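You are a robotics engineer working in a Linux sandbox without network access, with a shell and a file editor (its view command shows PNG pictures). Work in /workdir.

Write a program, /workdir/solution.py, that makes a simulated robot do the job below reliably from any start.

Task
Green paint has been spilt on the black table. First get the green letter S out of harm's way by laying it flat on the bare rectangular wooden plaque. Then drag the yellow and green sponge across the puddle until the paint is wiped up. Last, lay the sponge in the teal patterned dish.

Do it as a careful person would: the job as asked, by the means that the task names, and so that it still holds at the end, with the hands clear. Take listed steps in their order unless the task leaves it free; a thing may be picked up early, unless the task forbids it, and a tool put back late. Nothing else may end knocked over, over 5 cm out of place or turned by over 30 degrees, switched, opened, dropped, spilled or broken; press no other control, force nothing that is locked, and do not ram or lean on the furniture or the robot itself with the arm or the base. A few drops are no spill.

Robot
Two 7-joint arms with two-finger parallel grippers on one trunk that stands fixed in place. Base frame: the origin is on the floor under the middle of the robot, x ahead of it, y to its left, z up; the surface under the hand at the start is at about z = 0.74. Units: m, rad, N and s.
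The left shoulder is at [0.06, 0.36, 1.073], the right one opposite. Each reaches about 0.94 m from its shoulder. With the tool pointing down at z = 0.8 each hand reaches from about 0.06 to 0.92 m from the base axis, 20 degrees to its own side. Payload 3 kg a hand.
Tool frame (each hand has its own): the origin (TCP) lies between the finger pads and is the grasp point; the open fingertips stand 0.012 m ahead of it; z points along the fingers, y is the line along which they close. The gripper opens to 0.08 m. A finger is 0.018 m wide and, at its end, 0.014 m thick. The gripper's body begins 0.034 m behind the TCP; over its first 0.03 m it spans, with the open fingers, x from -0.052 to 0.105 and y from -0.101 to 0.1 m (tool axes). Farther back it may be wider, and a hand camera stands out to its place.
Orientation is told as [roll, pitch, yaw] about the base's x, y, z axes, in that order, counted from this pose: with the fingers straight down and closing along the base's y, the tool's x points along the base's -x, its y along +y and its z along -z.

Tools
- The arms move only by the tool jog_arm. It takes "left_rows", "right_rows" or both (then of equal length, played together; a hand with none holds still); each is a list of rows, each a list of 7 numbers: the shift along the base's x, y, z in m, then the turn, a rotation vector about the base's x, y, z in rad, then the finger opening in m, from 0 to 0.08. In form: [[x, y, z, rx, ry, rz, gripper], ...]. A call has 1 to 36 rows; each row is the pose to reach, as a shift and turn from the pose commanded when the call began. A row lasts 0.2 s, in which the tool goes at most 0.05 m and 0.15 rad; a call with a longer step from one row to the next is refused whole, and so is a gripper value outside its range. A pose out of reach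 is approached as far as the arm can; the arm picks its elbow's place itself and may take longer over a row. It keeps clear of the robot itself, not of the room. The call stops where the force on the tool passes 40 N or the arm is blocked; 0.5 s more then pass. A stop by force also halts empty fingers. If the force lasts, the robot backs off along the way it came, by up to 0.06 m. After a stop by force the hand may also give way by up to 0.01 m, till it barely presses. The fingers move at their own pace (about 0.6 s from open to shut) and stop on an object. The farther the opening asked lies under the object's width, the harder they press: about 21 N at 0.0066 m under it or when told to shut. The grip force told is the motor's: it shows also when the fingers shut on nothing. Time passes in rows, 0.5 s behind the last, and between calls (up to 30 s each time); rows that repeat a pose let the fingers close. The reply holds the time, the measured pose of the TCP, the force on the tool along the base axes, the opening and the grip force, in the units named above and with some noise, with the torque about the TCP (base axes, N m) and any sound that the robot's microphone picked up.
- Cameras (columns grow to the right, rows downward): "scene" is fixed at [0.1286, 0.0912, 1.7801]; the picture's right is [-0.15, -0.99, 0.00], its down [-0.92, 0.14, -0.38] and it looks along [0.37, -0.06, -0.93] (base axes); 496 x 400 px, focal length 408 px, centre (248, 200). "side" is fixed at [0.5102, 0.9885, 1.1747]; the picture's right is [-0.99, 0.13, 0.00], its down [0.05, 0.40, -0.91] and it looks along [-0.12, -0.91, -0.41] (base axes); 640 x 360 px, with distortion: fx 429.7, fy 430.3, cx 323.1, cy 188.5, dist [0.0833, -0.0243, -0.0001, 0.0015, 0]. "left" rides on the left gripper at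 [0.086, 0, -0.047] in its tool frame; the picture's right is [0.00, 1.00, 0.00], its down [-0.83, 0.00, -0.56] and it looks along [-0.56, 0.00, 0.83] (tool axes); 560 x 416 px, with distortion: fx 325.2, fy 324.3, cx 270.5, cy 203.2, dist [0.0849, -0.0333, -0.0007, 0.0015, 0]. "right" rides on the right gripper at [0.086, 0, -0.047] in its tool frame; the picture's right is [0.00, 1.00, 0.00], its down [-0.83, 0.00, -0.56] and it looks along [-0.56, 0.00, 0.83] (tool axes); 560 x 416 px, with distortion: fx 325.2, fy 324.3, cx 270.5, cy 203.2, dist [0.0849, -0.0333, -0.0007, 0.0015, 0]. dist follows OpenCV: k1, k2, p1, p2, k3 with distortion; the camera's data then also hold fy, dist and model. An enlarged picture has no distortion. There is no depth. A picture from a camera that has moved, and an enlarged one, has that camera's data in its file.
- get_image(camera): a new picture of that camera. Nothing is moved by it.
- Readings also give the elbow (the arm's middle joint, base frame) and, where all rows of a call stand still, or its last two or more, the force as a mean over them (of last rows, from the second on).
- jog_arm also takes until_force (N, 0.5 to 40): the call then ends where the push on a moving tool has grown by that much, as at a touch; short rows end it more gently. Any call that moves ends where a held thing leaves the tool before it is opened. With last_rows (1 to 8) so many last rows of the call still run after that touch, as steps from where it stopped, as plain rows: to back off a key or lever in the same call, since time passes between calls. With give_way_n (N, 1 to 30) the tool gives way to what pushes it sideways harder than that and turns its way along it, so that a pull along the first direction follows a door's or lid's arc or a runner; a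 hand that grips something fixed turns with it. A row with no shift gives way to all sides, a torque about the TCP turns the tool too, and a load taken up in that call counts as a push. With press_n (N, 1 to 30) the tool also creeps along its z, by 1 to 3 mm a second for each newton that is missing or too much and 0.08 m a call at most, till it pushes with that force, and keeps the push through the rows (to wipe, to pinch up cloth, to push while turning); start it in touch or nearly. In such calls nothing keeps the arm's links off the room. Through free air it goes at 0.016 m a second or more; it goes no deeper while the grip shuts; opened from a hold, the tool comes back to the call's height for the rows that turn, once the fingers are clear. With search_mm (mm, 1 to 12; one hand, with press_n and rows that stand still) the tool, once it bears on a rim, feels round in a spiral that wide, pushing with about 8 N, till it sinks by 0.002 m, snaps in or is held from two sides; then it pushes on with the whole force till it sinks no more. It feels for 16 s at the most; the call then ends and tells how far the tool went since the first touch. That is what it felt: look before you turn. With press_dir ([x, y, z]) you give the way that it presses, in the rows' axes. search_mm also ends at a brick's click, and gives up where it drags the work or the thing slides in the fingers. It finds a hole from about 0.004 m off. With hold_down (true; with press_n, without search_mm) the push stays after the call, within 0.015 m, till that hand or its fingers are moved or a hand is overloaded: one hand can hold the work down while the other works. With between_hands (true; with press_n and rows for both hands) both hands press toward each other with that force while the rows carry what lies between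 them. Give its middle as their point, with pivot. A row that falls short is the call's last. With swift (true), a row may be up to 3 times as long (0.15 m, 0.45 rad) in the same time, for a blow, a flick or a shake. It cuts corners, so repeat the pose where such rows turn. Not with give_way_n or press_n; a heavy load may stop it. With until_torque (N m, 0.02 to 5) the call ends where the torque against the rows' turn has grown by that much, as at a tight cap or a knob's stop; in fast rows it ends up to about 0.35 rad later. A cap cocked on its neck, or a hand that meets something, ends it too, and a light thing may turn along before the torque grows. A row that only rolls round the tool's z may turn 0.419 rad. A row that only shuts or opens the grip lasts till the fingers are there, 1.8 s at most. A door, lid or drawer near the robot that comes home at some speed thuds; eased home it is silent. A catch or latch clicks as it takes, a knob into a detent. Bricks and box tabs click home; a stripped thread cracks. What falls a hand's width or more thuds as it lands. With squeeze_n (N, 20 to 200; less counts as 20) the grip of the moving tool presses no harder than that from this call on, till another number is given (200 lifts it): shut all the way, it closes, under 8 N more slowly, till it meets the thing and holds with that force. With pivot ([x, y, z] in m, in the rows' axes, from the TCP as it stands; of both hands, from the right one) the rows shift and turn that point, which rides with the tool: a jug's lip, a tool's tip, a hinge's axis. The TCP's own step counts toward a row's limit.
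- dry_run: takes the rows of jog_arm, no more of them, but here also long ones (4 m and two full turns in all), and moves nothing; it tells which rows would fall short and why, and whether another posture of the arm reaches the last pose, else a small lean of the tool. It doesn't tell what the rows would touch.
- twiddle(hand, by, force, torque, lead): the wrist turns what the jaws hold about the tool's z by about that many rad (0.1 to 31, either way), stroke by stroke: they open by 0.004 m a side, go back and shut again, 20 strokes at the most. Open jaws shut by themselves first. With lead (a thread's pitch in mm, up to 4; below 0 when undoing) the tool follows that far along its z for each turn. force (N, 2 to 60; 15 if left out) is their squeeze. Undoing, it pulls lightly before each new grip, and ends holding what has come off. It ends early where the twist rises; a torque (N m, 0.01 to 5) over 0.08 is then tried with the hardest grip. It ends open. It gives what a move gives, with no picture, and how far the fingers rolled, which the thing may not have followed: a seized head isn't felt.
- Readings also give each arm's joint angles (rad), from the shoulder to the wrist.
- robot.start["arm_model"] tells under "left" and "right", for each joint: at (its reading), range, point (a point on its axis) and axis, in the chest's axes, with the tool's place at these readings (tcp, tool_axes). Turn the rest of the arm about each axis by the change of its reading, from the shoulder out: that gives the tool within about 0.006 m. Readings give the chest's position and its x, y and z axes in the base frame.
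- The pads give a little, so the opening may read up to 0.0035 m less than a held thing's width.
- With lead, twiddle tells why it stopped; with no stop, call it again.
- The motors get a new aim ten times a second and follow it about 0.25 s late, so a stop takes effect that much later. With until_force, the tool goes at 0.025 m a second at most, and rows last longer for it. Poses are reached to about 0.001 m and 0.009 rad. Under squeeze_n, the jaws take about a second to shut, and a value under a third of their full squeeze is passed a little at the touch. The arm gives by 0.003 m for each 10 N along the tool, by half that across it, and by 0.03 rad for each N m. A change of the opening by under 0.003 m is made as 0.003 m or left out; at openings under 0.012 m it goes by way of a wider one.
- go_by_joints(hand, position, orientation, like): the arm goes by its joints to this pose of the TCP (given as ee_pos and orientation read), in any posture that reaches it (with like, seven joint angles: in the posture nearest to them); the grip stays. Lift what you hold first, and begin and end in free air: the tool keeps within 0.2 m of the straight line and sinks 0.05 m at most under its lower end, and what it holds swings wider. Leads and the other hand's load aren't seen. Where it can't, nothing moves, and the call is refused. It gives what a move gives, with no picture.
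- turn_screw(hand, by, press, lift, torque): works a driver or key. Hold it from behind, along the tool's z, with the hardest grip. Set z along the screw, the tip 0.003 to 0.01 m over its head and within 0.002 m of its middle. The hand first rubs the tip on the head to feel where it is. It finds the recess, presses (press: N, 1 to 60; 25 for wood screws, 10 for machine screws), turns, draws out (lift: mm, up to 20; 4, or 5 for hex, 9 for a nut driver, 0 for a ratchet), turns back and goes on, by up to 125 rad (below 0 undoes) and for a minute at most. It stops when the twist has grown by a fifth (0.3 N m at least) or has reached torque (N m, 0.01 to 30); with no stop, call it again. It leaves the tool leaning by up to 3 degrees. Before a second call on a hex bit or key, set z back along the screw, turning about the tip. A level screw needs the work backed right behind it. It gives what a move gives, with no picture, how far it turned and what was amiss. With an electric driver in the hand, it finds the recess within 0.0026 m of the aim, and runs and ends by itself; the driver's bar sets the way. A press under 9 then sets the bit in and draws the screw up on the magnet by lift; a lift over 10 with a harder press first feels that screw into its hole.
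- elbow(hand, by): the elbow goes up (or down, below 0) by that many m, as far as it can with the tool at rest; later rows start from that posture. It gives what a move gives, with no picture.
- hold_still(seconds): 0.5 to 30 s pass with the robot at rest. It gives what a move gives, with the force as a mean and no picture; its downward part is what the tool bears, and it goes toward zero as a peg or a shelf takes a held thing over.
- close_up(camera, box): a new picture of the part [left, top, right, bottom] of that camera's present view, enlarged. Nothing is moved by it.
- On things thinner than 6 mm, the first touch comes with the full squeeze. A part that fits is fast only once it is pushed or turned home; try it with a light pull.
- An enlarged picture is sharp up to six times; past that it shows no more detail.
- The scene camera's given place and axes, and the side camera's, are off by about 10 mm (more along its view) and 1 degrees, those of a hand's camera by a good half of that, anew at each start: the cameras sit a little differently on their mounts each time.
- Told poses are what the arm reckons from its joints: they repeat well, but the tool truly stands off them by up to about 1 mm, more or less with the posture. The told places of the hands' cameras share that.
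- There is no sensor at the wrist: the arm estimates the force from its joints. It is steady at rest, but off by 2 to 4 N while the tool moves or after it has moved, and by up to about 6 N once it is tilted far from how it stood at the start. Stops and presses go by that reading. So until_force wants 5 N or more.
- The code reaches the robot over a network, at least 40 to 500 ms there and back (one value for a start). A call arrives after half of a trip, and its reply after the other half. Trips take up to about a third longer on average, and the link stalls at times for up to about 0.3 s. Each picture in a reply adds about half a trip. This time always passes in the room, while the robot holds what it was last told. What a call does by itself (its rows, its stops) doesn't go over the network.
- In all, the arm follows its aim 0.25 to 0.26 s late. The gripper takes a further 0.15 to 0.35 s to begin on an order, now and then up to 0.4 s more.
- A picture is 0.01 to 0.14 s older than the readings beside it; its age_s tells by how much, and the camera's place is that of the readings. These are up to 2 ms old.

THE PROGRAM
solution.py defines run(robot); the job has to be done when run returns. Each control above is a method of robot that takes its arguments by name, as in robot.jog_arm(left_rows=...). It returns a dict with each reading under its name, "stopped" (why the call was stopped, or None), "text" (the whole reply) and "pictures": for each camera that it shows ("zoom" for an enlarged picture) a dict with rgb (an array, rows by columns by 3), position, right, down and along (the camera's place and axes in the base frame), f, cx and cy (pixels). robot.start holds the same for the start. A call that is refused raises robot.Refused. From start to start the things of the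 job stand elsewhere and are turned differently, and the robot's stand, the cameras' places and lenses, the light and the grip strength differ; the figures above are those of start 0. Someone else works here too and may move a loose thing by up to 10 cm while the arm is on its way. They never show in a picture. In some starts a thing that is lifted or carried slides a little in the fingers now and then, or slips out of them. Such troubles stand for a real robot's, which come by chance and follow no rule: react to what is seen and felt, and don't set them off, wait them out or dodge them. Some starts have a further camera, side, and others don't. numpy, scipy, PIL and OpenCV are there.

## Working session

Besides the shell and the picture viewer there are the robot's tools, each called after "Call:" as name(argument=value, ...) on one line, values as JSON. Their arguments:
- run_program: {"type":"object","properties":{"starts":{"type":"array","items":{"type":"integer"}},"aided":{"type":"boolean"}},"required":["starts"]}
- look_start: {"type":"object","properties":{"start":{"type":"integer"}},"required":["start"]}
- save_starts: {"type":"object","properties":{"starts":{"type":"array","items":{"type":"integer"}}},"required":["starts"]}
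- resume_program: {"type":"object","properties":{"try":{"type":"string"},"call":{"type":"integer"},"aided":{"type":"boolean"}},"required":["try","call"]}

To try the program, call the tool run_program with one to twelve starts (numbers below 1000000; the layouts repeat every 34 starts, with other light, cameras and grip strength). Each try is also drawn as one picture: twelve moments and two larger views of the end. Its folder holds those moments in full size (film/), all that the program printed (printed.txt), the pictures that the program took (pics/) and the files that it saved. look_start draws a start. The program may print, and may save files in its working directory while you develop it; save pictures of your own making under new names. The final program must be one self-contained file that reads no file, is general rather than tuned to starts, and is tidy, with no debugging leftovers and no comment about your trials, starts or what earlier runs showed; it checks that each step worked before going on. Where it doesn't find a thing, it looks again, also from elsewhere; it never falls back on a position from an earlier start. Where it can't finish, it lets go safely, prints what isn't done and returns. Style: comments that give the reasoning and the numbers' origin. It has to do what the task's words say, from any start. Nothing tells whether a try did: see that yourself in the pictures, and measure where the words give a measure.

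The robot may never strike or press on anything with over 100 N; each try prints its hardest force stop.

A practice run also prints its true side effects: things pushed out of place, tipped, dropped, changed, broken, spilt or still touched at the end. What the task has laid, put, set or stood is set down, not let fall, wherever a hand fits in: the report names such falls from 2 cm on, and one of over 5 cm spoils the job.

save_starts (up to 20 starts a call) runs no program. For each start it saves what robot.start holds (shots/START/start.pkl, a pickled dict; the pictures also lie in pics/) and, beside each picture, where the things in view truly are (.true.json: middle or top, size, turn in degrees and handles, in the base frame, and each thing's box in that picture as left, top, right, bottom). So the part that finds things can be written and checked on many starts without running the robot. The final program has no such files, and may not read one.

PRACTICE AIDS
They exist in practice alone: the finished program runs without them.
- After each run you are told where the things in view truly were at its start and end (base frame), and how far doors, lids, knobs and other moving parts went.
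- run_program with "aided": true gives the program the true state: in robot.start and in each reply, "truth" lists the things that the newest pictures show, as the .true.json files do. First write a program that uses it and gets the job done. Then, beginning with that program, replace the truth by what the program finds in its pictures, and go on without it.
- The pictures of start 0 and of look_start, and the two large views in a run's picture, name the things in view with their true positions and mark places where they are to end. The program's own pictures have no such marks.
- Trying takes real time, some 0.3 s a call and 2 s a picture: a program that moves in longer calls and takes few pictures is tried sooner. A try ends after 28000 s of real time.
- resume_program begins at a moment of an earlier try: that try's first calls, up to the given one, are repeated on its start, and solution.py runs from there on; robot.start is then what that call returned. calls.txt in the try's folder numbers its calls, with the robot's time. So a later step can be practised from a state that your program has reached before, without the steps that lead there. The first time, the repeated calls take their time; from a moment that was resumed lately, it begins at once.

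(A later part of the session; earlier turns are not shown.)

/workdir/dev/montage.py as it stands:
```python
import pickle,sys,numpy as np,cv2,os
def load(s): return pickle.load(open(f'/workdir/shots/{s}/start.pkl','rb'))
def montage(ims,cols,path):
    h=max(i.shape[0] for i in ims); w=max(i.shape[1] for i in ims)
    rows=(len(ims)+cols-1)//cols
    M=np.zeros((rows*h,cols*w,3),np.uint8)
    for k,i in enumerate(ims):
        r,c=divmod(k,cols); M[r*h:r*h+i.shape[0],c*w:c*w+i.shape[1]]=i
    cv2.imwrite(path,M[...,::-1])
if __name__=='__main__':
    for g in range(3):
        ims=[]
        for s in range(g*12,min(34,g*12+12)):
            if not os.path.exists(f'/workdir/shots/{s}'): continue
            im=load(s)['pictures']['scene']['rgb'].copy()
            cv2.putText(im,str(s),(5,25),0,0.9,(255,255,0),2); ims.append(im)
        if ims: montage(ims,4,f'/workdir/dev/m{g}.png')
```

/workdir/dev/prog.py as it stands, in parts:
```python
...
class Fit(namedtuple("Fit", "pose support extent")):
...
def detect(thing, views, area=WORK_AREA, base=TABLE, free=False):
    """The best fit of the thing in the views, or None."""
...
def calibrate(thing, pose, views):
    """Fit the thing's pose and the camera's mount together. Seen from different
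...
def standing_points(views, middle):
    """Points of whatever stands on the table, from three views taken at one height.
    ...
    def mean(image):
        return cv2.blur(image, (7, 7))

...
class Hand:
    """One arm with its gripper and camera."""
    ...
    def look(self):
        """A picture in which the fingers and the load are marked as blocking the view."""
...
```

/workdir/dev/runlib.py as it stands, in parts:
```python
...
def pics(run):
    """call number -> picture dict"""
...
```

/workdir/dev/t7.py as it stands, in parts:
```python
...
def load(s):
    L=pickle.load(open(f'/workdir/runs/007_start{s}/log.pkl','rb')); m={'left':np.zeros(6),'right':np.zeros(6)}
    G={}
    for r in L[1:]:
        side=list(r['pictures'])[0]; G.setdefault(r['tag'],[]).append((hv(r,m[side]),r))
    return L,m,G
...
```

```bash
cd /workdir && cat dev/p3_hand.py && cat dev/t_236.py && cat dev/build.sh && ls dev && ls
```

```text
# ------------------------------------------------------------------- hands

class Setback(Exception):
    """Something did not go as planned; the step is looked at anew and retried."""


TRAVEL = TABLE + 0.23   # TCP height at which an empty hand clears the crate (0.18 high)
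# From the arm's model:
ARM = (0.22, 0.719)     # from shoulder to wrist, with the elbow fully bent and straight
WRIST = (0.088, 0.207)  # from the TCP to the wrist, across and along the tool
TWIST = 2.5             # how much of the last joint's 2.86 each way is used


class Hand:
    """One arm with its gripper and camera."""

    def __init__(self, robot, side):
        self.robot, self.side = robot, side
        self.sign = 1 if side == "left" else -1
        self.shoulder = np.add(robot.start["chest position"], robot.start["arm_model"][side]["point"][0])
        self.reading = robot.start
        self.aim = self.pose        # the commanded pose, which rows are counted from
        self.opening = 0.08         # the commanded opening
        self.mount = np.zeros(6)
        self.calibrated = False
        self.greys = []             # the table's grey in the pictures so far
        self.load = None            # the thing in the fingers,
        self.grip = None            # the hand's pose in that thing's frame,
        self.taken_at = None        # and its pose when it took the thing

    @property
    def pose(self):
        return Pose(np.array(self.reading[self.side + "_ee_pos"], float),
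                    Rotation.from_euler("xyz", self.reading[self.side + "_orientation"]))

    @property
    def width(self):
        return self.reading[self.side + "_gripper_width"]

    @property
    def holding(self):
        """The grip force also shows when the fingers are shut on nothing."""
        return self.reading[self.side + "_gripper_force"] > 3 and self.width > 0.012

    def bearing(self, place):
        x, y, _ = place - self.shoulder
        return np.arctan2(y, x)

    def twist(self, pose):
        """The last joint's angle from the middle of its range, which lies at a
        yaw 45 degrees inward of the arm's bearing."""
        return wrap(pose.yaw - self.bearing(pose.place) + self.sign * np.pi / 4)

    def line(self, start, goal, step):
        """Poses along a straight move that turns the way the wrist is free to."""
        yaws = [self.bearing(p.place) - self.sign * np.pi / 4 + self.twist(p) for p in (start, goal)]
        leans = [(about_z(-p.yaw) * p.turn).as_rotvec() for p in (start, goal)]
        turn = abs(yaws[1] - yaws[0]) + np.linalg.norm(leans[1] - leans[0])
        # At 0.085 rad a row, the 36 rows of a call stay under half a turn.
        count = int(max(np.linalg.norm(goal.place - start.place) / step, turn / 0.085)) + 1
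        return [Pose(start.place + s * (goal.place - start.place),
                     about_z(yaws[0] + s * (yaws[1] - yaws[0]))
                     * Rotation.from_rotvec(leans[0] + s * (leans[1] - leans[0])))
                for s in np.arange(1, count + 1) / count]

    def follow(self, poses, **options):
        """Go through the poses. Returns why the robot stopped short, or None."""
        patience = 20
        while poses:
            part, poses = poses[:36], poses[36:]
            rows = [np.r_[p.place - self.aim.place, (p.turn * self.aim.turn.inv()).as_rotvec(), self.opening].tolist()
                    for p in part]
            self.reading = self.robot.jog_arm(**{self.side + "_rows": rows}, **options)
            # After a stop or a press the commanded pose isn't known, and the
            # measured one stands in for it. The next free move sets that right.
            stopped = self.reading["stopped"]
            exact = not stopped and self.pose.distance(part[-1]) < 0.0016
            self.aim = part[-1] if exact else self.pose
            if self.load and not self.holding:
                name, self.load = self.load.name, None
                raise Setback(f"the {name} slipped out of the fingers")
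            if stopped and "left the tool" in stopped and patience:
                # The grip says otherwise: the thing has only shifted or squashed. Go on from here.
                patience -= 1
                poses = part[np.argmin([p.distance(self.aim) for p in part]):] + poses
            elif stopped:
                return stopped
        return None

    def move(self, *goals, step=0.04, slack=0.008):
        """Go through free air to each of the goals in turn, and to within `slack` of the last."""
        starts = (self.aim,) + goals
        stopped = self.follow([p for start, goal in zip(starts, goals) for p in self.line(start, goal, step)])
        if stopped or self.pose.distance(goals[-1]) > slack:
            raise Setback(f"the {self.side} hand fell short of its goal: {stopped or 'out of reach'}")

    def travel(self, goal, slack=0.008):
        """Take the empty hand to the goal over the top of everything."""
        height = max(TRAVEL, goal.place[2])
        self.move(self.aim.at(max(TRAVEL, self.aim.place[2])), goal.at(height), goal, slack=slack)

    def park(self):
        """Off to its own side, where the arm is out of the scene camera's way."""
        self.travel(Pose.flat([0.45, 0.6 * self.sign], TABLE + 0.31, 0.0))

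    def set_fingers(self, opening):
        self.opening = float(opening)
        self.follow([self.aim] * 3)

    def feel(self, goal, force=6):
        """Go slowly toward the goal. Returns how far short of it a touch ended that."""
        self.follow(self.line(self.aim, goal, 0.003), until_force=force)
        return np.linalg.norm(self.pose.place - goal.place)

    def look(self):
        """A picture in which the fingers and the load are marked as blocking the view."""
        picture = self.robot.get_image(camera=self.side)["pictures"][self.side]
        if not self.load:
            self.greys.append(table_grey(picture))
        # Past a load too little of the table shows to judge the light by.
        view = View(picture, self.mount, np.median(self.greys, axis=0) if self.load else self.greys[-1])
        rows, columns = np.indices(view.usable.shape)
        # The fingertips are 0.092 from the lens and come up to 0.33 focal lengths under its centre.
        low = rows > picture["cy"] + 0.28 * picture["f"]
        view.usable[low & (np.abs(columns - picture["cx"]) > (self.width / 2 - 0.012) / 0.092 * picture["f"])] = 0
        if self.load:
            coloured = (view.green > 0.12) & (view.warm > -0.3)
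            coloured = cv2.morphologyEx(coloured.astype(np.uint8), cv2.MORPH_OPEN, np.ones((11, 11), np.uint8))
            view.block(np.maximum.accumulate(coloured | low, axis=0))
        return view

    def vantage(self, place, height, turn):
        """A pose from which the camera has the place in the middle of its free
        view, 29 degrees off the vertical; `turn` is counted from the arm's bearing.
        A place close to the shoulder is looked at from the opposite side."""
        back = 0.55 * (height + 0.047 - place[2] - 0.02) - 0.086   # the lens is 0.086 back and 0.047 up
        over = Pose.flat(place, height, self.bearing(place) + turn)
        poses = [Pose(p.to_base([-back, 0.0, 0.0]), p.turn) for p in (over, half_turned(over))]
        best = min(poses, key=lambda p: p.distance(self.within_reach(p, 0.015)) + (abs(self.twist(p)) > TWIST))
        return self.within_reach(best, 0.015)

    def look_at(self, place, height, turn):
        """A picture brings its own camera pose, so the vantage needn't be reached exactly."""
        self.travel(self.vantage(place, height, turn), slack=0.06)
        return self.look()

    def reaches(self, pose):
        """With its elbow swung aside the arm gets as near as 0.265 to the shoulder's axis."""
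        x, y, z = pose.from_base(self.shoulder)
        return (np.hypot(np.hypot(x, y) - WRIST[0], z - WRIST[1]) < ARM[1] - 0.005
                and np.hypot(x, y) > 0.265 and abs(self.twist(pose)) < TWIST)

    def within_reach(self, pose, spare):
        """An upright pose, moved to or from the shoulder till the arm has so much to spare."""
        x, y, z = pose.place - self.shoulder
        limits = [WRIST[0] + np.sqrt(max(length ** 2 - (z + WRIST[1]) ** 2, 0.0))
                  for length in (ARM[0] + spare, ARM[1] - spare)]
        radius = np.hypot(x, y)
        return Pose(pose.place + (np.clip(radius, *limits) / radius - 1) * np.array([x, y, 0.0]), pose.turn)
from runlib import *
import prog as P
from scipy.spatial import cKDTree
pp=pics('030_start236')
class R:
    def get_image(self,camera): return {'pictures':{camera:self.p}}
h=P.Hand.__new__(P.Hand); h.robot=R(); h.side='left'; h.greys=[]; h.load=None; h.mount=np.zeros(6); h.reading={'left_gripper_width':.08}
def V(n): h.robot.p=pp[n]; return h.look()
vs=[V(n) for n in (5,7,9)]; f=P.calibrate(P.LETTER,P.detect(P.LETTER,vs[-1:]).pose,vs); print(f.support,h.mount)
cv=[V(n) for n in (72,74,76,78)]; pts=P.puddle_in(cv,P.table_around(np.array([.54,.01]),.16)); m=pts.mean(0); print(m)
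sv=[V(n) for n in (80,82,84)]; ob=P.standing_points(sv,m+[.05,0,0])
near=ob[np.linalg.norm((ob-m)[:,:2],axis=1)<.1]; 
cells=P.at_height(P.grid(m[:2]-.2,m[:2]+.2,.0005),.74)
im=cv[0].sample(cv[0].picture['rgb'],cv[0].project(cells))
wet=cKDTree(pts[:,:2]); d=wet.query(ob[:,:2])[0]
for p,dd in zip(ob,d):
    q=((p-m)[:2]+.2)/.0005; cv2.circle(im,(int(q[1]),int(q[0])),2,(255,0,0) if dd>.004 else (255,255,0),-1)
sel=(d<.02)&(ob[:,1]<.1)&(ob[:,1]>-.02); print(np.c_[ob[sel],d[sel]].round(3))
montage([im]+[cv2.resize(v.picture['rgb'],(800,800*416//560)) for v in sv],2,'a.png') if 0 else cv2.imwrite('a.png',np.hstack([im,np.vstack([cv2.resize(v.picture['rgb'],(359,267)) for v in sv])[:800]])[...,::-1])
#!/bin/bash
# build.sh [dev]: assemble solution.py, with the logging hook if asked
cd /workdir/dev
cat p1_vision.py p2_maps.py p3_hand.py p4_job.py > prog.py
cp prog.py ../solution.py
[ "$1" = dev ] && cat hook.py >> ../solution.py
python -m py_compile ../solution.py && rm -rf ../__pycache__ && wc -l prog.py
a.png
audit.py
b.png
base.py
brief.py
build.sh
cases.py
colstat.py
ed.py
expo.pkl
final_v1.py
final_v2.py
gains.pkl
gather.py
geo.py
hook.py
m0.png
m1.png
m2.png
montage.py
p1_vision.py
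p2_maps.py
p3_hand.py
p4_job.py
prog.py
runlib.py
s0.npy
sabotage.py
show.py
showlog.py
spoly.py
t7.py
t_236.py
t_cam.py
t_crumb.py
t_dims.py
t_end.py
t_end2.py
t_expo.py
t_gain.py
t_glare.py
t_grip.py
t_hand.py
t_hand2.py
t_held.py
t_map.py
t_map2.py
t_ov.py
t_paint.py
t_pal.py
t_pick.py
t_pl.py
t_reg.py
t_rel.py
t_scene.py
t_wipe.py
t_x.py
truth.py
dev
pics
runs
shots
solution.py
start0
```

```bash
cd /workdir && ls runs | tr '\n' ' ' | head -c 3500; echo; ls runs/030_start236; cat dev/runlib.py; cat dev/t_map2.py; head -c 2500 runs/030_start236/calls.txt; nproc
```

```text
003_start0 004_start0 005_start0 006_start1 006_start10 006_start11 006_start12 006_start2 006_start3 006_start4 006_start5 006_start6 006_start7 006_start8 006_start9 007_start1 007_start10 007_start13 007_start19 007_start20 007_start29 007_start3 007_start6 007_start8 009_start0 009_start3 010_start0 010_start4 011_start1 011_start20 011_start5 011_start6 012_start10 012_start2 012_start29 012_start5 012_start8 012_start9 013_start29 014_start48 014_start49 014_start50 014_start51 014_start52 014_start55 014_start56 014_start57 014_start58 014_start59 014_start60 014_start61 015_start57 016_start57 016_start62 016_start64 016_start65 016_start66 016_start67 017_start68 017_start71 017_start72 017_start75 017_start79 017_start91 018_start74 018_start80 018_start87 019_start104 019_start107 019_start108 019_start112 019_start114 019_start118 019_start122 019_start125 019_start128 019_start129 019_start130 019_start132 020_start102 020_start103 020_start105 020_start106 020_start108 020_start109 020_start110 020_start111 020_start113 020_start115 020_start116 020_start117 021_start119 021_start120 021_start121 021_start123 021_start124 021_start126 021_start127 021_start131 021_start133 021_start134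 021_start135 021_start142 022_start142 022_start146 022_start148 022_start152 022_start156 022_start159 022_start162 022_start164 022_start165 022_start176 022_start180 022_start184 023_start204 023_start205 023_start206 023_start207 023_start208 023_start209 023_start210 023_start211 023_start212 023_start213 023_start214 023_start215 028_start1002 028_start1038 028_start1042 028_start1048 028_start1054 028_start1061 028_start1070 028_start1072 028_start1078 028_start215 028_start24 028_start61 029_start216 029_start217 029_start218 029_start219 029_start220 029_start221 029_start222 029_start223 029_start224 029_start225 029_start226 029_start227 030_start228 030_start229 030_start230 030_start231 030_start232 030_start233 030_start234 030_start235 030_start236 030_start237 030_start238 030_start239 031_start240 031_start241 031_start242 031_start243 031_start244 031_start245 031_start246 031_start247 031_start248 031_start249 031_start250 031_start251 
calls.txt
film
film.png
pics
printed.txt
solution.py
import sys,glob,json,pickle,re
sys.path.insert(0,'/workdir/dev')
import numpy as np, cv2
from montage import montage
def pics(run):
    """call number -> picture dict"""
    d='/workdir/runs/'+run
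    calls=[int(l.split()[0]) for l in open(d+'/calls.txt') if 'get_image' in l or 'close_up' in l]
    fs=sorted(f for f in glob.glob(d+'/pics/*.png') if not f.split('/')[-1].startswith('000'))
    out={}
    for n,f in zip(calls[-len(fs):],fs):
        p=json.load(open(f[:-4]+'.json')); p={k:(np.array(v) if isinstance(v,list) else v) for k,v in p.items()}
        p['rgb']=cv2.imread(f)[...,::-1].copy(); p['cam']=f[:-4].split('_')[-1]; out[n]=p
    return out
def state(run): return pickle.load(open('/workdir/runs/'+run+'/state.pkl','rb'))
def label(im,t):
    im=im.copy(); cv2.putText(im,str(t),(5,20),0,0.6,(255,255,0),2); return im
def overlay(thing,pose,v,zoom=2,size=140):
    import prog
    e=prog.find_edges(thing,pose,v,.003); m=np.abs(prog.misses(e,pose))<1.0+.001*v.pixels_per_m
    im=cv2.resize((v.picture['rgb']*(.5+.5*v.usable[...,None])).astype(np.uint8),None,fx=zoom,fy=zoom,interpolation=cv2.INTER_CUBIC)
    z=lambda p:(int((p[0]+.5)*zoom),int((p[1]+.5)*zoom))
    for h in (0,thing.height):
        for p in v.project(pose.to_base(prog.at_height(thing.rim,h))): cv2.circle(im,z(p),0,(255,0,255),-1)
    for p,g in zip(e.pixels,m): cv2.circle(im,z(p),1,(255,255,255) if g else (255,0,0),-1)
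    c=z(v.project(pose.to_base([0,0,thing.height/2]))); s=size*zoom
    im=cv2.copyMakeBorder(im,s,s,s,s,cv2.BORDER_CONSTANT)
    return im[c[1]:c[1]+2*s,c[0]:c[0]+2*s]
if __name__=='__main__':
    P=pics(sys.argv[1]); montage([label(P[int(n)]['rgb'],n) for n in sys.argv[3:]],int(sys.argv[2]),'/workdir/dev/a.png')
import sys; from runlib import *; import prog as P
from multiprocessing import Pool
def blk(v):
    p=v.picture; rows,cols=np.indices(v.usable.shape); low=rows>p['cy']+.28*p['f']
    v.usable[low&(np.abs(cols-p['cx'])>(.04-.012)/.092*p['f'])]=0
def truth(k):
    out={}
    for f in glob.glob(f'/workdir/shots/{k}/pics/*.true.json'):
        t=json.load(open(f)); t=t if isinstance(t,list) else t.get('things',t)
        out.update({x['name']:x for x in t})
    return out
def survey_views(run):
    L=open(f'/workdir/runs/{run}/dev_log.txt').read().split('\n')
    i=[k for k,l in enumerate(L) if 'find_puddle . -> None' in l]
    if not i: return None
    ns=[int(l.split()[0]) for l in L[:i[0]] if 'picture left' in l][-3:]
    pp=pics(run); st=state(run)
    sv=[P.View(pp[n],st['left']) for n in ns]
    for v in sv: blk(v)
    return sv,st
def job(run):
    r=survey_views(run)
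    if r is None: return run+' -'
    sv,st=r; mid=st['puddle']; T=truth(int(run.split('start')[1])%34)
    c=np.array(T['stencilled serif letter']['centre'][:2]); sp=np.array(T['sponge']['centre'][:2])
    out=run.ljust(13)
    found=P.detect(P.SPONGE,sv,P.around(mid,.3))
    new=P.standing_points(sv,mid)
    for v in sv: v.block(v.rated(P.sponge_colours)>.5,6)
    old=P.standing_points(sv,mid)
    for pts in (old,new):
        d=pts[:,:2]-c; m=(np.abs(d[:,0])<.1)&(np.abs(d[:,1])<.06)
        if not m.any(): out+=' | none'; continue
        d=d[m]; cor=[np.linalg.norm(d-k,axis=1).min()*1000 for k in ([-.0765,-.04],[.0765,-.04],[-.0765,.04])]
        out+=' | near %3.0f right %3.0f corners %3.0f %3.0f %3.0f'%((d[:,0].min()+.0765)*1000,(d[:,1].min()+.04)*1000,*cor)
    n=(np.linalg.norm(new[:,:2]-sp,axis=1)<.08).sum()
    out+=' | sponge pts %d'%n
    if found:
        q=np.abs(found.pose.from_base(new[np.linalg.norm(new[:,:2]-sp,axis=1)<.09]))
        out+=' err %.0f s%.2f e%.2f'%(1000*np.linalg.norm(found.pose.place[:2]-sp),found.support,found.extent)+(' over %.0f %.0f'%(1000*(q[:,0].max()-.0465),1000*(q[:,1].max()-.032)) if len(q) else '')
    return out
if __name__=='__main__':
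    cv2.setNumThreads(1)
    runs=[d.split('/')[3] for d in sorted(glob.glob('/workdir/runs/01[4-9]*/dev_log.txt'))]
    with Pool(2) as p:
        for o in p.imap(job,runs): print(o,flush=True)
1 3.2 s jog_arm
2 6.5 s jog_arm
3 6.6 s get_image
4 11.3 s jog_arm
5 11.4 s get_image
6 14.9 s jog_arm
7 14.9 s get_image
8 18.8 s jog_arm
9 18.8 s get_image
10 26.4 s jog_arm
11 26.4 s get_image
12 31.0 s jog_arm
13 31.1 s get_image
14 34.9 s jog_arm
15 34.9 s get_image
16 36.3 s jog_arm
17 36.4 s get_image
18 38.0 s jog_arm
19 38.0 s get_image
20 48.1 s jog_arm
21 48.2 s get_image
22 49.2 s jog_arm
23 50.8 s jog_arm
24 56.8 s jog_arm
25 57.5 s jog_arm
26 58.6 s jog_arm
27 59.8 s jog_arm
28 63.9 s jog_arm
29 64.0 s get_image
30 68.8 s jog_arm
31 68.8 s get_image
32 74.3 s jog_arm
33 74.3 s get_image
34 79.1 s jog_arm
35 79.2 s get_image
36 86.5 s jog_arm
37 86.5 s get_image
38 91.1 s jog_arm
39 91.2 s get_image
40 95.2 s jog_arm
41 95.3 s get_image
42 96.8 s jog_arm
43 96.9 s get_image
44 98.5 s jog_arm
45 98.6 s get_image
46 107.9 s jog_arm
47 107.9 s get_image
48 108.9 s jog_arm
49 109.0 s get_image
50 112.0 s jog_arm
51 113.6 s jog_arm
52 115.1 s jog_arm
53 121.9 s jog_arm
54 122.0 s get_image
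55 123.4 s jog_arm
56 126.9 s jog_arm
57 127.9 s jog_arm
58 128.7 s jog_arm
59 130.2 s jog_arm
60 132.0 s jog_arm
61 133.5 s jog_arm
62 136.9 s jog_arm
63 136.9 s get_image
64 141.6 s jog_arm
65 141.6 s get_image
66 147.1 s jog_arm
67 147.2 s get_image
68 151.8 s jog_arm
69 151.8 s get_image
70 155.8 s jog_arm
71 159.7 s jog_arm
72 159.8 s get_image
73 162.8 s jog_arm
74 162.9 s get_image
75 165.9 s jog_arm
76 165.9 s get_image
77 169.0 s jog_arm
78 169.0 s get_image
79 174.1 s jog_arm
80 174.1 s get_image
81 175.5 s jog_arm
82 175.6 s get_image
83 177.2 s jog_arm
84 177.2 s get_image
85 185.1 s jog_arm
86 188.1 s jog_arm
87 188.1 s get_image
88 191.5 s jog_arm
89 191.5 s get_image
90 194.9 s jog_arm
91 194.9 s get_image
92 199.8 s jog_arm
93 199.8 s get_image
94 201.2 s jog_arm
95 201.3 s get_image
96 202.9 s jog_arm
97 203.0 s get_image
98 208.8 s jog_arm
99 208.8 s get_image
100 213.4 s jog_arm
101 213.4 s get_image
102 217.6 s jog_arm
103 217.7 s get_image
104 218.5 s jog_arm
105 218.6 s get_image
106 221.6 s jog_arm
107 223.7 s jog_arm
108 224.8 s jog_arm
109 229.8 s jog_arm
110 237.1 s jog_arm
111 243.5 s jog_arm
112 248.4 s jog_arm
113 249.6 s jog_arm
114 252.3 s jog_arm
115 255.8 s jog_arm
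116 260.5 s jog_arm
117 263.9 s jog_arm
118 265.0 s jog_arm
119 266.8 s jog_arm
120 270.3 s jog_arm
121 274.6 s jog_arm
122 277.6 s jog_arm
123 278.7 s jog_arm
124 283.6 s jog_arm
125 287.5 s jog_arm
126 287.6 s get_image
127 290.6 s jog_arm
128 290.6 s get_image
129 292
```

```bash
cd /workdir/dev && python t_236.py | head -80
```

```text
0.8271604938271605 [ 0.00646896  0.00904694  0.00127837  0.00080255 -0.00056019  0.0119608 ]
[0.52175665 0.03034968 0.74      ]
[[0.453 0.006 0.879 0.02 ]]
```

```bash
cd /workdir/dev && cat > t_clusters.py <<'EOF'
from runlib import *
import prog as P, os
from multiprocessing import Pool
class R:
    def get_image(self,camera): return {'pictures':{camera:self.p}}
def hand(side):
    h=P.Hand.__new__(P.Hand); h.robot=R(); h.side=side; h.greys=[]; h.load=None; h.mount=np.zeros(6); h.reading={side+'_gripper_width':.08}; return h
def job(run):
    try:
        pp=pics(run); out=[]
        for side,thing in (('left',P.LETTER),('right',P.DISH)):
            h=hand(side); ns=[n for n in pp if pp[n]['cam']==side]
            def V(n): h.robot.p=pp[n]; return h.look()
            ok=False
            for k in range(0,4):
                vs=[V(n) for n in ns[k:k+3]]; d=P.detect(thing,vs[-1:])
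                if d is None: continue
                f=P.calibrate(thing,d.pose,vs)
                if f and f.sound: ok=True; break
                h.mount[:]=0
            if not ok: continue
            for a,b,c in zip(ns,ns[1:],ns[2:]):
                if c-a>6: continue
                if all(np.linalg.norm(pp[a]['along']-pp[n]['along'])<.02 and abs(pp[a]['position'][2]-pp[n]['position'][2])<.004 and .05<np.linalg.norm(pp[a]['position']-pp[n]['position'])<.1 for n in (b,c)):
                    sv=[V(n) for n in (a,b,c)]
                    eye=np.mean([pp[n]['position'] for n in (a,b,c)],axis=0); fw=pp[a]['along'].copy(); fw[2]=0; fw/=np.linalg.norm(fw)
                    out.append((side,(a,b,c),h.mount.copy(),P.standing_points(sv,eye+fw*(.086+.15+.01))))
        return run,out
    except Exception as e:
        return run,repr(e)
if __name__=='__main__':
    cv2.setNumThreads(1)
    runs=sorted(os.path.basename(d) for pat in ('029*','030*','031*','028*') for d in glob.glob('/workdir/runs/'+pat))
    res={}
    with Pool(2) as p:
        for r,o in p.imap(job,runs):
            res[r]=o; print(r,o if isinstance(o,str) else [(s,n[0],len(q)) for s,n,_,q in o],flush=True); pickle.dump(res,open('surveys.pkl','wb'))
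EOF
nproc; time timeout 570 python t_clusters.py
```

```text
2
028_start1002 [('left', 15, 4917), ('left', 54, 4823), ('right', 67, 4550)]
028_start1038 [('left', 15, 4668), ('left', 53, 4830), ('right', 66, 4550)]
028_start1042 [('left', 15, 2803), ('left', 53, 3214), ('right', 66, 3467)]
028_start1048 [('left', 15, 4515), ('left', 53, 4623), ('right', 66, 3892)]
028_start1054 [('left', 15, 3879), ('left', 41, 4025), ('left', 79, 3757), ('right', 92, 4268)]
028_start1061 [('left', 15, 4914), ('left', 42, 4655), ('left', 80, 4136), ('right', 93, 4533)]
028_start1070 [('left', 15, 3524), ('left', 53, 3482), ('right', 66, 4438)]
028_start1072 [('left', 15, 4386), ('left', 53, 4521), ('right', 66, 4311)]
028_start1078 [('left', 15, 4985), ('left', 41, 5288), ('left', 79, 4702), ('right', 92, 3886)]
028_start215 [('left', 15, 4481), ('left', 53, 3641), ('right', 66, 4327)]
028_start24 [('left', 15, 4704), ('left', 53, 4517), ('right', 66, 3246)]
028_start61 [('left', 15, 4615), ('left', 53, 4344), ('right', 66, 3491)]
029_start216 [('left', 15, 5451), ('left', 42, 4735), ('left', 80, 5179), ('right', 93, 1877)]
029_start217 [('left', 15, 4613), ('left', 53, 3829), ('right', 66, 4816)]
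029_start218 [('left', 15, 4319), ('left', 41, 4716), ('left', 67, 4840), ('left', 105, 3730), ('right', 118, 4135)]
029_start219 [('left', 15, 4786), ('left', 53, 4202), ('right', 66, 3857)]
029_start220 [('left', 15, 3963), ('left', 53, 4036), ('right', 66, 4235)]
029_start221 [('left', 15, 4688), ('left', 53, 4333), ('right', 66, 3885)]
029_start222 [('left', 15, 4773), ('left', 53, 4530), ('right', 66, 3766)]
029_start223 [('left', 15, 4392), ('left', 41, 5473), ('left', 80, 4024), ('right', 93, 4690)]
029_start224 [('left', 15, 5194), ('left', 54, 4611), ('right', 67, 5264)]
029_start225 [('left', 15, 3887), ('left', 54, 4462), ('right', 67, 3460)]
029_start226 [('left', 15, 4948), ('left', 54, 4873), ('right', 67, 3987)]
029_start227 [('left', 15, 5005), ('left', 53, 4294), ('right', 66, 4412)]
030_start228 [('left', 15, 4463), ('left', 53, 4541), ('right', 66, 4304)]
030_start229 [('left', 15, 4804), ('left', 53, 4596), ('right', 66, 4562)]
030_start230 [('left', 15, 4082), ('left', 41, 4454), ('left', 79, 3398), ('right', 92, 4575)]
030_start231 [('left', 15, 4682), ('left', 53, 4574), ('right', 66, 3931)]
030_start232 [('left', 15, 4621), ('left', 41, 4713), ('left', 79, 4310), ('right', 92, 4278)]
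030_start233 [('left', 15, 4807), ('left', 41, 5151), ('left', 67, 4535), ('left', 105, 4334), ('right', 118, 3352)]
030_start234 [('left', 15, 5581), ('left', 41, 5704), ('left', 67, 5545), ('left', 105, 4731), ('right', 118, 4161)]
030_start235 [('left', 15, 4460), ('left', 53, 4100), ('right', 66, 4022)]
030_start236 [('left', 15, 4572), ('left', 41, 5199), ('left', 80, 4319), ('right', 93, 4913)]
030_start237 [('left', 15, 4243), ('left', 53, 4532), ('right', 66, 3733)]
030_start238 [('left', 15, 4863), ('left', 47, 5592), ('left', 85, 4614), ('right', 98, 4196)]
030_start239 [('left', 15, 4765), ('left', 41, 5058), ('left', 79, 3421), ('right', 92, 4294)]
031_start240 [('left', 15, 5148), ('left', 53, 4719), ('right', 66, 4274)]
031_start241 [('left', 15, 4530), ('left', 41, 4519), ('left', 79, 4120), ('right', 92, 4142)]
031_start242 [('left', 15, 4825), ('left', 53, 4586), ('right', 66, 4462)]
031_start243 [('left', 15, 4543), ('left', 53, 4278), ('right', 66, 4352)]
031_start244 [('left', 15, 5219), ('left', 53, 4730), ('right', 66, 4702)]
031_start245 [('left', 15, 3378), ('left', 53, 2693), ('right', 66, 4698)]
031_start246 [('left', 15, 5096), ('left', 41, 5633), ('left', 73, 5875), ('left', 112, 4755), ('right', 125, 3304)]
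031_start247 [('left', 15, 4477), ('left', 54, 4161), ('right', 67, 4445)]
031_start248 [('left', 15, 4430), ('left', 53, 4427), ('right', 66, 4376)]
031_start249 [('left', 15, 4699), ('left', 53, 4555), ('right', 66, 3588)]
031_start250 [('left', 15, 4613), ('left', 53, 3551), ('right', 66, 3865)]
031_start251 [('left', 15, 4694), ('left', 53, 4307), ('right', 66, 5248)]
real	5m11.366s
user	10m4.778s
sys	0m2.250s
```

```bash
cd /workdir/dev && cat > t_cl2.py <<'EOF'
from runlib import *
import prog as P
from scipy.spatial import cKDTree
from scipy.sparse.csgraph import connected_components
res=pickle.load(open('surveys.pkl','rb'))
def truth(k):
    out={}
    for f in glob.glob(f'/workdir/shots/{k}/pics/*.true.json'):
        t=json.load(open(f)); t=t if isinstance(t,list) else t.get('things',t)
        out.update({x['name']:x for x in t})
    return out
def comps(pts,r=.02):
    t=cKDTree(pts); return connected_components(t.sparse_distance_matrix(t,r),directed=False)[1]
if __name__=='__main__':
    T=truth(236%34)
    for n,x in T.items(): print(n,x.get('centre'),x.get('size'))
    r=res['030_start236']
    for side,ns,m,pts in r:
        lab=comps(pts); print(side,ns)
        for l in range(lab.max()+1):
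            q=pts[lab==l]; print('   ',len(q),q.mean(0).round(3),(q[:,2].min()-.74).round(3),(q[:,2].max()-.74).round(3),np.ptp(q,axis=0).round(3))
EOF
python t_cl2.py
```

```text
daisy letter [0.688, 0.024, 0.758] [0.113, 0.145, 0.036]
bare plaque [0.458, 0.423, 0.749] [0.17, 0.11, 0.018]
sponge [0.537, -0.09, 0.756] None
patterned dish [0.48, -0.304, 0.75] [0.215, 0.109, 0.02]
mosaic letter [0.668, 0.323, 0.755] [0.114, 0.15, 0.031]
flowered mug [0.761, -0.145, 0.791] [0.12, 0.081, 0.101]
filler crumb [0.586, 0.539, 0.741] [0.007, 0.005, 0.003]
stencilled serif letter [0.563, 0.157, 0.755] [0.08, 0.153, 0.031]
tub lid [0.754, 0.161, 0.789] [0.115, 0.113, 0.009]
stencilled tee letter [0.665, 0.449, 0.755] [0.106, 0.15, 0.031]
filler tub [0.754, 0.161, 0.765] [0.102, 0.099, 0.05]
painted crate [0.93, -0.389, 0.829] [0.533, 0.311, 0.178]
jar lid [0.917, 0.334, 0.819] [0.068, 0.067, 0.014]
left (15, 17, 19)
    95 [ 0.537 -0.064  0.761] 0.016 0.025 [0.078 0.06  0.009]
    327 [0.625 0.145 0.767] 0.022 0.031 [0.057 0.087 0.009]
    1205 [0.698 0.018 0.767] 0.016 0.037 [0.153 0.126 0.021]
    181 [0.714 0.269 0.768] 0.013 0.037 [0.078 0.018 0.024]
    793 [0.756 0.167 0.788] 0.028 0.061 [0.126 0.123 0.033]
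    748 [ 0.75  -0.132  0.791] 0.013 0.091 [0.114 0.087 0.078]
    277 [0.858 0.089 0.783] 0.013 0.067 [0.033 0.045 0.054]
    122 [ 0.929 -0.082  0.753] 0.013 0.016 [0.06  0.069 0.003]
    76 [0.938 0.158 0.759] 0.013 0.028 [0.018 0.051 0.015]
    410 [ 0.979 -0.194  0.821] 0.07 0.091 [0.102 0.06  0.021]
    89 [ 0.972 -0.013  0.753] 0.013 0.013 [0.081 0.036 0.   ]
    18 [0.979 0.214 0.756] 0.013 0.022 [0.009 0.012 0.009]
    41 [ 1.005 -0.111  0.753] 0.013 0.016 [0.027 0.018 0.003]
    34 [ 1.056 -0.045  0.753] 0.013 0.016 [0.027 0.012 0.003]
    7 [ 1.068 -0.093  0.753] 0.013 0.016 [0.009 0.009 0.003]
    149 [ 1.085 -0.12   0.769] 0.013 0.049 [0.021 0.021 0.036]
left (41, 43, 45)
    80 [ 0.557 -0.118  0.766] 0.022 0.028 [0.03  0.042 0.006]
    1139 [ 0.754 -0.041  0.767] 0.016 0.037 [0.156 0.123 0.021]
    9 [ 0.712 -0.339  0.759] 0.016 0.022 [0.021 0.012 0.006]
    637 [0.77  0.151 0.789] 0.037 0.058 [0.12  0.111 0.021]
    1274 [ 0.753 -0.141  0.816] 0.016 0.103 [0.114 0.096 0.087]
    437 [0.868 0.087 0.798] 0.016 0.082 [0.06  0.06  0.066]
    218 [ 0.946 -0.089  0.754] 0.013 0.022 [0.12  0.072 0.009]
    1000 [ 1.017 -0.162  0.812] 0.013 0.091 [0.183 0.15  0.078]
    253 [0.943 0.135 0.78 ] 0.016 0.082 [0.033 0.072 0.066]
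    67 [0.935 0.173 0.808] 0.061 0.076 [0.015 0.027 0.015]
    52 [0.963 0.048 0.767] 0.022 0.037 [0.015 0.036 0.015]
    33 [0.972 0.207 0.76 ] 0.013 0.031 [0.015 0.009 0.018]
left (80, 82, 84)
    4 [ 0.438 -0.262  0.753] 0.013 0.013 [0.006 0.003 0.   ]
    11 [0.449 0.003 0.88 ] 0.136 0.142 [0.009 0.006 0.006]
    49 [ 0.503 -0.243  0.753] 0.013 0.016 [0.075 0.024 0.003]
    1393 [0.564 0.156 0.769] 0.013 0.037 [0.162 0.096 0.024]
    164 [ 0.514 -0.068  0.765] 0.016 0.028 [0.051 0.063 0.012]
    70 [ 0.587 -0.076  0.766] 0.016 0.031 [0.018 0.039 0.015]
    24 [0.598 0.27  0.768] 0.022 0.031 [0.015 0.012 0.009]
    486 [0.731 0.179 0.787] 0.013 0.058 [0.111 0.111 0.045]
    2118 [ 0.749 -0.136  0.81 ] 0.013 0.112 [0.123 0.105 0.099]
right (93, 95, 97)
    764 [ 0.535 -0.291  0.758] 0.016 0.028 [0.159 0.159 0.012]
    400 [ 0.546 -0.092  0.766] 0.016 0.037 [0.108 0.117 0.021]
    9 [0.6   0.12  0.765] 0.022 0.031 [0.009 0.006 0.009]
    1940 [ 0.695 -0.417  0.902] 0.037 0.181 [0.204 0.291 0.144]
    32 [0.637 0.124 0.766] 0.016 0.031 [0.018 0.012 0.015]
    16 [ 0.673 -0.476  0.87 ] 0.127 0.136 [0.009 0.006 0.009]
    292 [ 0.712 -0.538  0.843] 0.091 0.13 [0.057 0.084 0.039]
    1136 [ 0.741 -0.145  0.82 ] 0.016 0.109 [0.108 0.09  0.093]
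    41 [0.732 0.12  0.764] 0.016 0.037 [0.027 0.018 0.021]
    94 [ 0.783 -0.297  0.825] 0.082 0.091 [0.063 0.036 0.009]
    43 [0.779 0.112 0.775] 0.016 0.046 [0.015 0.021 0.03 ]
    27 [ 0.782 -0.658  0.788] 0.043 0.055 [0.015 0.009 0.012]
    37 [ 0.857 -0.255  0.828] 0.085 0.091 [0.039 0.021 0.006]
    9 [0.849 0.075 0.76 ] 0.016 0.022 [0.006 0.009 0.006]
    45 [ 0.868 -0.598  0.82 ] 0.07 0.085 [0.027 0.021 0.015]
    24 [ 0.912 -0.225  0.826] 0.082 0.091 [0.024 0.015 0.009]
    4 [ 0.988 -0.112  0.756] 0.016 0.016 [0.003 0.003 0.   ]
```

```bash
cd /workdir/dev && cat > t_cl3.py <<'EOF'
from t_cl2 import *
for run,r in res.items():
    T=truth(int(run.split('start')[1])%34)
    for side,ns,m,pts in r:
        lab=comps(pts,.03)
        for l in range(lab.max()+1):
            q=pts[lab==l]; c=q.mean(0)
            if len(q)>80 or c[0]>.78: continue
            best=min(((np.linalg.norm(np.array(x['centre'][:2])-c[:2])-max((x.get('size') or [.09,.09])[:2])/2,n,(x.get('size') or [0,0,.03])[2]) for n,x in T.items() if 'centre' in x and 'crumb' not in n))
            if q[:,2].max()-.74>.04: print(run,side,ns[0],len(q),c.round(3),'h %.3f..%.3f'%(q[:,2].min()-.74,q[:,2].max()-.74),'ext %.3f'%np.ptp(q,axis=0).max(),'| %.3f %s %.3f'%best)
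EOF
python t_cl3.py
```

```text
028_start1002 right 67 12 [ 0.769 -0.65   0.842] h 0.100..0.106 ext 0.009 | 0.265 patterned dish 0.020
028_start1002 right 67 2 [ 0.777 -0.12   0.794] h 0.052..0.055 ext 0.006 | -0.030 flowered mug 0.101
028_start1038 right 66 5 [ 0.597 -0.373  0.828] h 0.085..0.091 ext 0.006 | 0.018 painted crate 0.178
028_start1042 left 53 42 [ 0.751 -0.282  0.827] h 0.082..0.091 ext 0.030 | -0.099 painted crate 0.178
028_start1042 right 66 13 [ 0.722 -0.649  0.812] h 0.064..0.076 ext 0.012 | 0.038 painted crate 0.178
028_start1054 right 92 19 [ 0.76  -0.261  0.829] h 0.088..0.091 ext 0.021 | -0.079 painted crate 0.178
028_start1054 right 92 75 [ 0.779 -0.603  0.791] h 0.028..0.073 ext 0.045 | 0.037 painted crate 0.178
028_start1070 right 66 13 [ 0.771 -0.652  0.828] h 0.085..0.091 ext 0.009 | 0.268 patterned dish 0.020
028_start1072 left 53 28 [ 0.742 -0.235  0.827] h 0.082..0.091 ext 0.015 | -0.094 painted crate 0.178
028_start1072 right 66 67 [ 0.725 -0.605  0.829] h 0.064..0.112 ext 0.048 | 0.041 painted crate 0.178
028_start1078 right 92 25 [ 0.77  -0.607  0.839] h 0.073..0.109 ext 0.036 | 0.045 painted crate 0.178
028_start215 left 53 68 [0.764 0.268 0.793] h 0.049..0.061 ext 0.033 | 0.001 tub lid 0.009
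028_start215 right 66 10 [ 0.776 -0.253  0.827] h 0.085..0.088 ext 0.009 | 0.099 flowered mug 0.101
028_start61 right 66 22 [ 0.676 -0.534  0.88 ] h 0.136..0.142 ext 0.012 | 0.119 patterned dish 0.020
028_start61 right 66 18 [ 0.775 -0.704  0.837] h 0.091..0.103 ext 0.012 | 0.276 patterned dish 0.020
029_start216 left 42 15 [ 0.619 -0.151  0.811] h 0.067..0.076 ext 0.009 | 0.070 daisy letter 0.036
029_start217 right 66 5 [ 0.579 -0.338  0.809] h 0.064..0.070 ext 0.009 | 0.005 patterned dish 0.020
029_start217 right 66 72 [ 0.738 -0.61   0.868] h 0.088..0.151 ext 0.063 | 0.040 painted crate 0.178
029_start218 left 67 19 [ 0.573 -0.024  0.922] h 0.178..0.187 ext 0.012 | 0.053 daisy letter 0.036
029_start218 right 118 47 [ 0.778 -0.655  0.84 ] h 0.082..0.115 ext 0.033 | 0.304 patterned dish 0.020
029_start219 right 66 43 [ 0.611 -0.453  0.827] h 0.082..0.091 ext 0.039 | 0.128 patterned dish 0.020
029_start219 right 66 42 [ 0.737 -0.128  0.794] h 0.031..0.070 ext 0.063 | -0.029 flowered mug 0.101
029_start219 right 66 22 [ 0.727 -0.655  0.791] h 0.043..0.061 ext 0.018 | 0.331 patterned dish 0.020
029_start220 right 66 25 [ 0.77  -0.648  0.838] h 0.091..0.103 ext 0.012 | 0.264 patterned dish 0.020
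029_start221 right 66 1 [ 0.72  -0.651  0.804] h 0.064..0.064 ext 0.000 | 0.040 painted crate 0.178
029_start221 right 66 27 [ 0.765 -0.319  0.877] h 0.133..0.142 ext 0.018 | -0.132 painted crate 0.178
029_start222 right 66 3 [ 0.608 -0.398  0.831] h 0.091..0.091 ext 0.003 | 0.012 painted crate 0.178
029_start222 right 66 60 [ 0.727 -0.605  0.827] h 0.061..0.112 ext 0.051 | 0.040 painted crate 0.178
029_start223 left 80 47 [ 0.743 -0.236  0.828] h 0.082..0.091 ext 0.027 | 0.085 flowered mug 0.101
029_start223 right 93 25 [ 0.727 -0.607  0.8  ] h 0.055..0.070 ext 0.015 | 0.297 patterned dish 0.020
029_start226 right 67 24 [ 0.685 -0.379  0.861] h 0.118..0.124 ext 0.030 | -0.071 painted crate 0.178
029_start226 right 67 36 [ 0.725 -0.651  0.806] h 0.052..0.082 ext 0.030 | 0.038 painted crate 0.178
029_start227 right 66 26 [ 0.657 -0.309  0.828] h 0.085..0.091 ext 0.015 | -0.076 painted crate 0.178
029_start227 right 66 13 [ 0.742 -0.262  0.83 ] h 0.088..0.091 ext 0.018 | -0.113 painted crate 0.178
030_start228 left 15 18 [0.714 0.119 0.832] h 0.088..0.097 ext 0.009 | -0.021 daisy letter 0.036
030_start228 right 66 60 [ 0.774 -0.605  0.844] h 0.070..0.124 ext 0.054 | 0.042 painted crate 0.178
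030_start230 right 92 5 [ 0.468 -0.503  0.927] h 0.184..0.190 ext 0.006 | -0.058 patterned dish 0.020
030_start230 right 92 19 [ 0.576 -0.437  0.8  ] h 0.037..0.070 ext 0.033 | 0.017 patterned dish 0.020
030_start234 left 67 26 [ 0.626 -0.437  0.781] h 0.037..0.046 ext 0.015 | 0.050 patterned dish 0.020
030_start234 right 118 59 [ 0.69  -0.278  0.905] h 0.151..0.172 ext 0.039 | 0.049 flowered mug 0.101
030_start236 left 80 11 [0.449 0.003 0.88 ] h 0.136..0.142 ext 0.009 | 0.083 sponge 0.030
030_start237 right 66 10 [ 0.606 -0.366  0.827] h 0.085..0.088 ext 0.006 | 0.089 patterned dish 0.020
030_start237 right 66 20 [ 0.672 -0.331  0.829] h 0.088..0.091 ext 0.012 | 0.130 flowered mug 0.101
030_start237 right 66 3 [ 0.715 -0.307  0.828] h 0.088..0.088 ext 0.003 | 0.102 flowered mug 0.101
030_start237 right 66 52 [ 0.725 -0.657  0.835] h 0.061..0.109 ext 0.048 | 0.335 patterned dish 0.020
030_start238 right 98 47 [ 0.777 -0.603  0.804] h 0.052..0.076 ext 0.024 | 0.039 painted crate 0.178
030_start239 left 79 13 [0.752 0.104 0.783] h 0.040..0.046 ext 0.012 | -0.001 tub lid 0.009
030_start239 right 92 35 [ 0.624 -0.388  0.808] h 0.046..0.076 ext 0.030 | 0.003 patterned dish 0.020
030_start239 right 92 28 [ 0.775 -0.657  0.864] h 0.100..0.136 ext 0.036 | 0.268 patterned dish 0.020
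031_start240 left 15 23 [0.574 0.039 0.922] h 0.175..0.187 ext 0.015 | 0.075 daisy letter 0.036
031_start241 left 15 21 [ 0.572 -0.107  0.803] h 0.055..0.070 ext 0.015 | 0.075 daisy letter 0.036
031_start241 right 92 17 [ 0.662 -0.336  0.825] h 0.082..0.085 ext 0.012 | 0.137 flowered mug 0.101
031_start243 right 66 42 [ 0.762 -0.31   0.915] h 0.172..0.178 ext 0.027 | 0.105 flowered mug 0.101
031_start245 right 66 33 [ 0.774 -0.659  0.839] h 0.088..0.109 ext 0.021 | 0.314 patterned dish 0.020
031_start246 right 125 24 [ 0.725 -0.662  0.866] h 0.118..0.133 ext 0.015 | 0.273 patterned dish 0.020
031_start247 right 67 16 [ 0.676 -0.657  0.864] h 0.118..0.130 ext 0.012 | 0.452 flowered mug 0.101
031_start249 right 66 20 [ 0.501 -0.076  0.782] h 0.037..0.046 ext 0.021 | 0.000 sponge 0.030
031_start249 right 66 18 [ 0.671 -0.432  0.873] h 0.130..0.139 ext 0.009 | 0.147 patterned dish 0.020
031_start250 right 66 37 [ 0.669 -0.293  0.926] h 0.175..0.196 ext 0.024 | 0.074 flowered mug 0.101
031_start251 left 53 11 [ 0.742 -0.244  0.822] h 0.082..0.085 ext 0.009 | -0.099 painted crate 0.178
031_start251 right 66 6 [ 0.577 -0.338  0.807] h 0.064..0.070 ext 0.009 | 0.003 patterned dish 0.020
```

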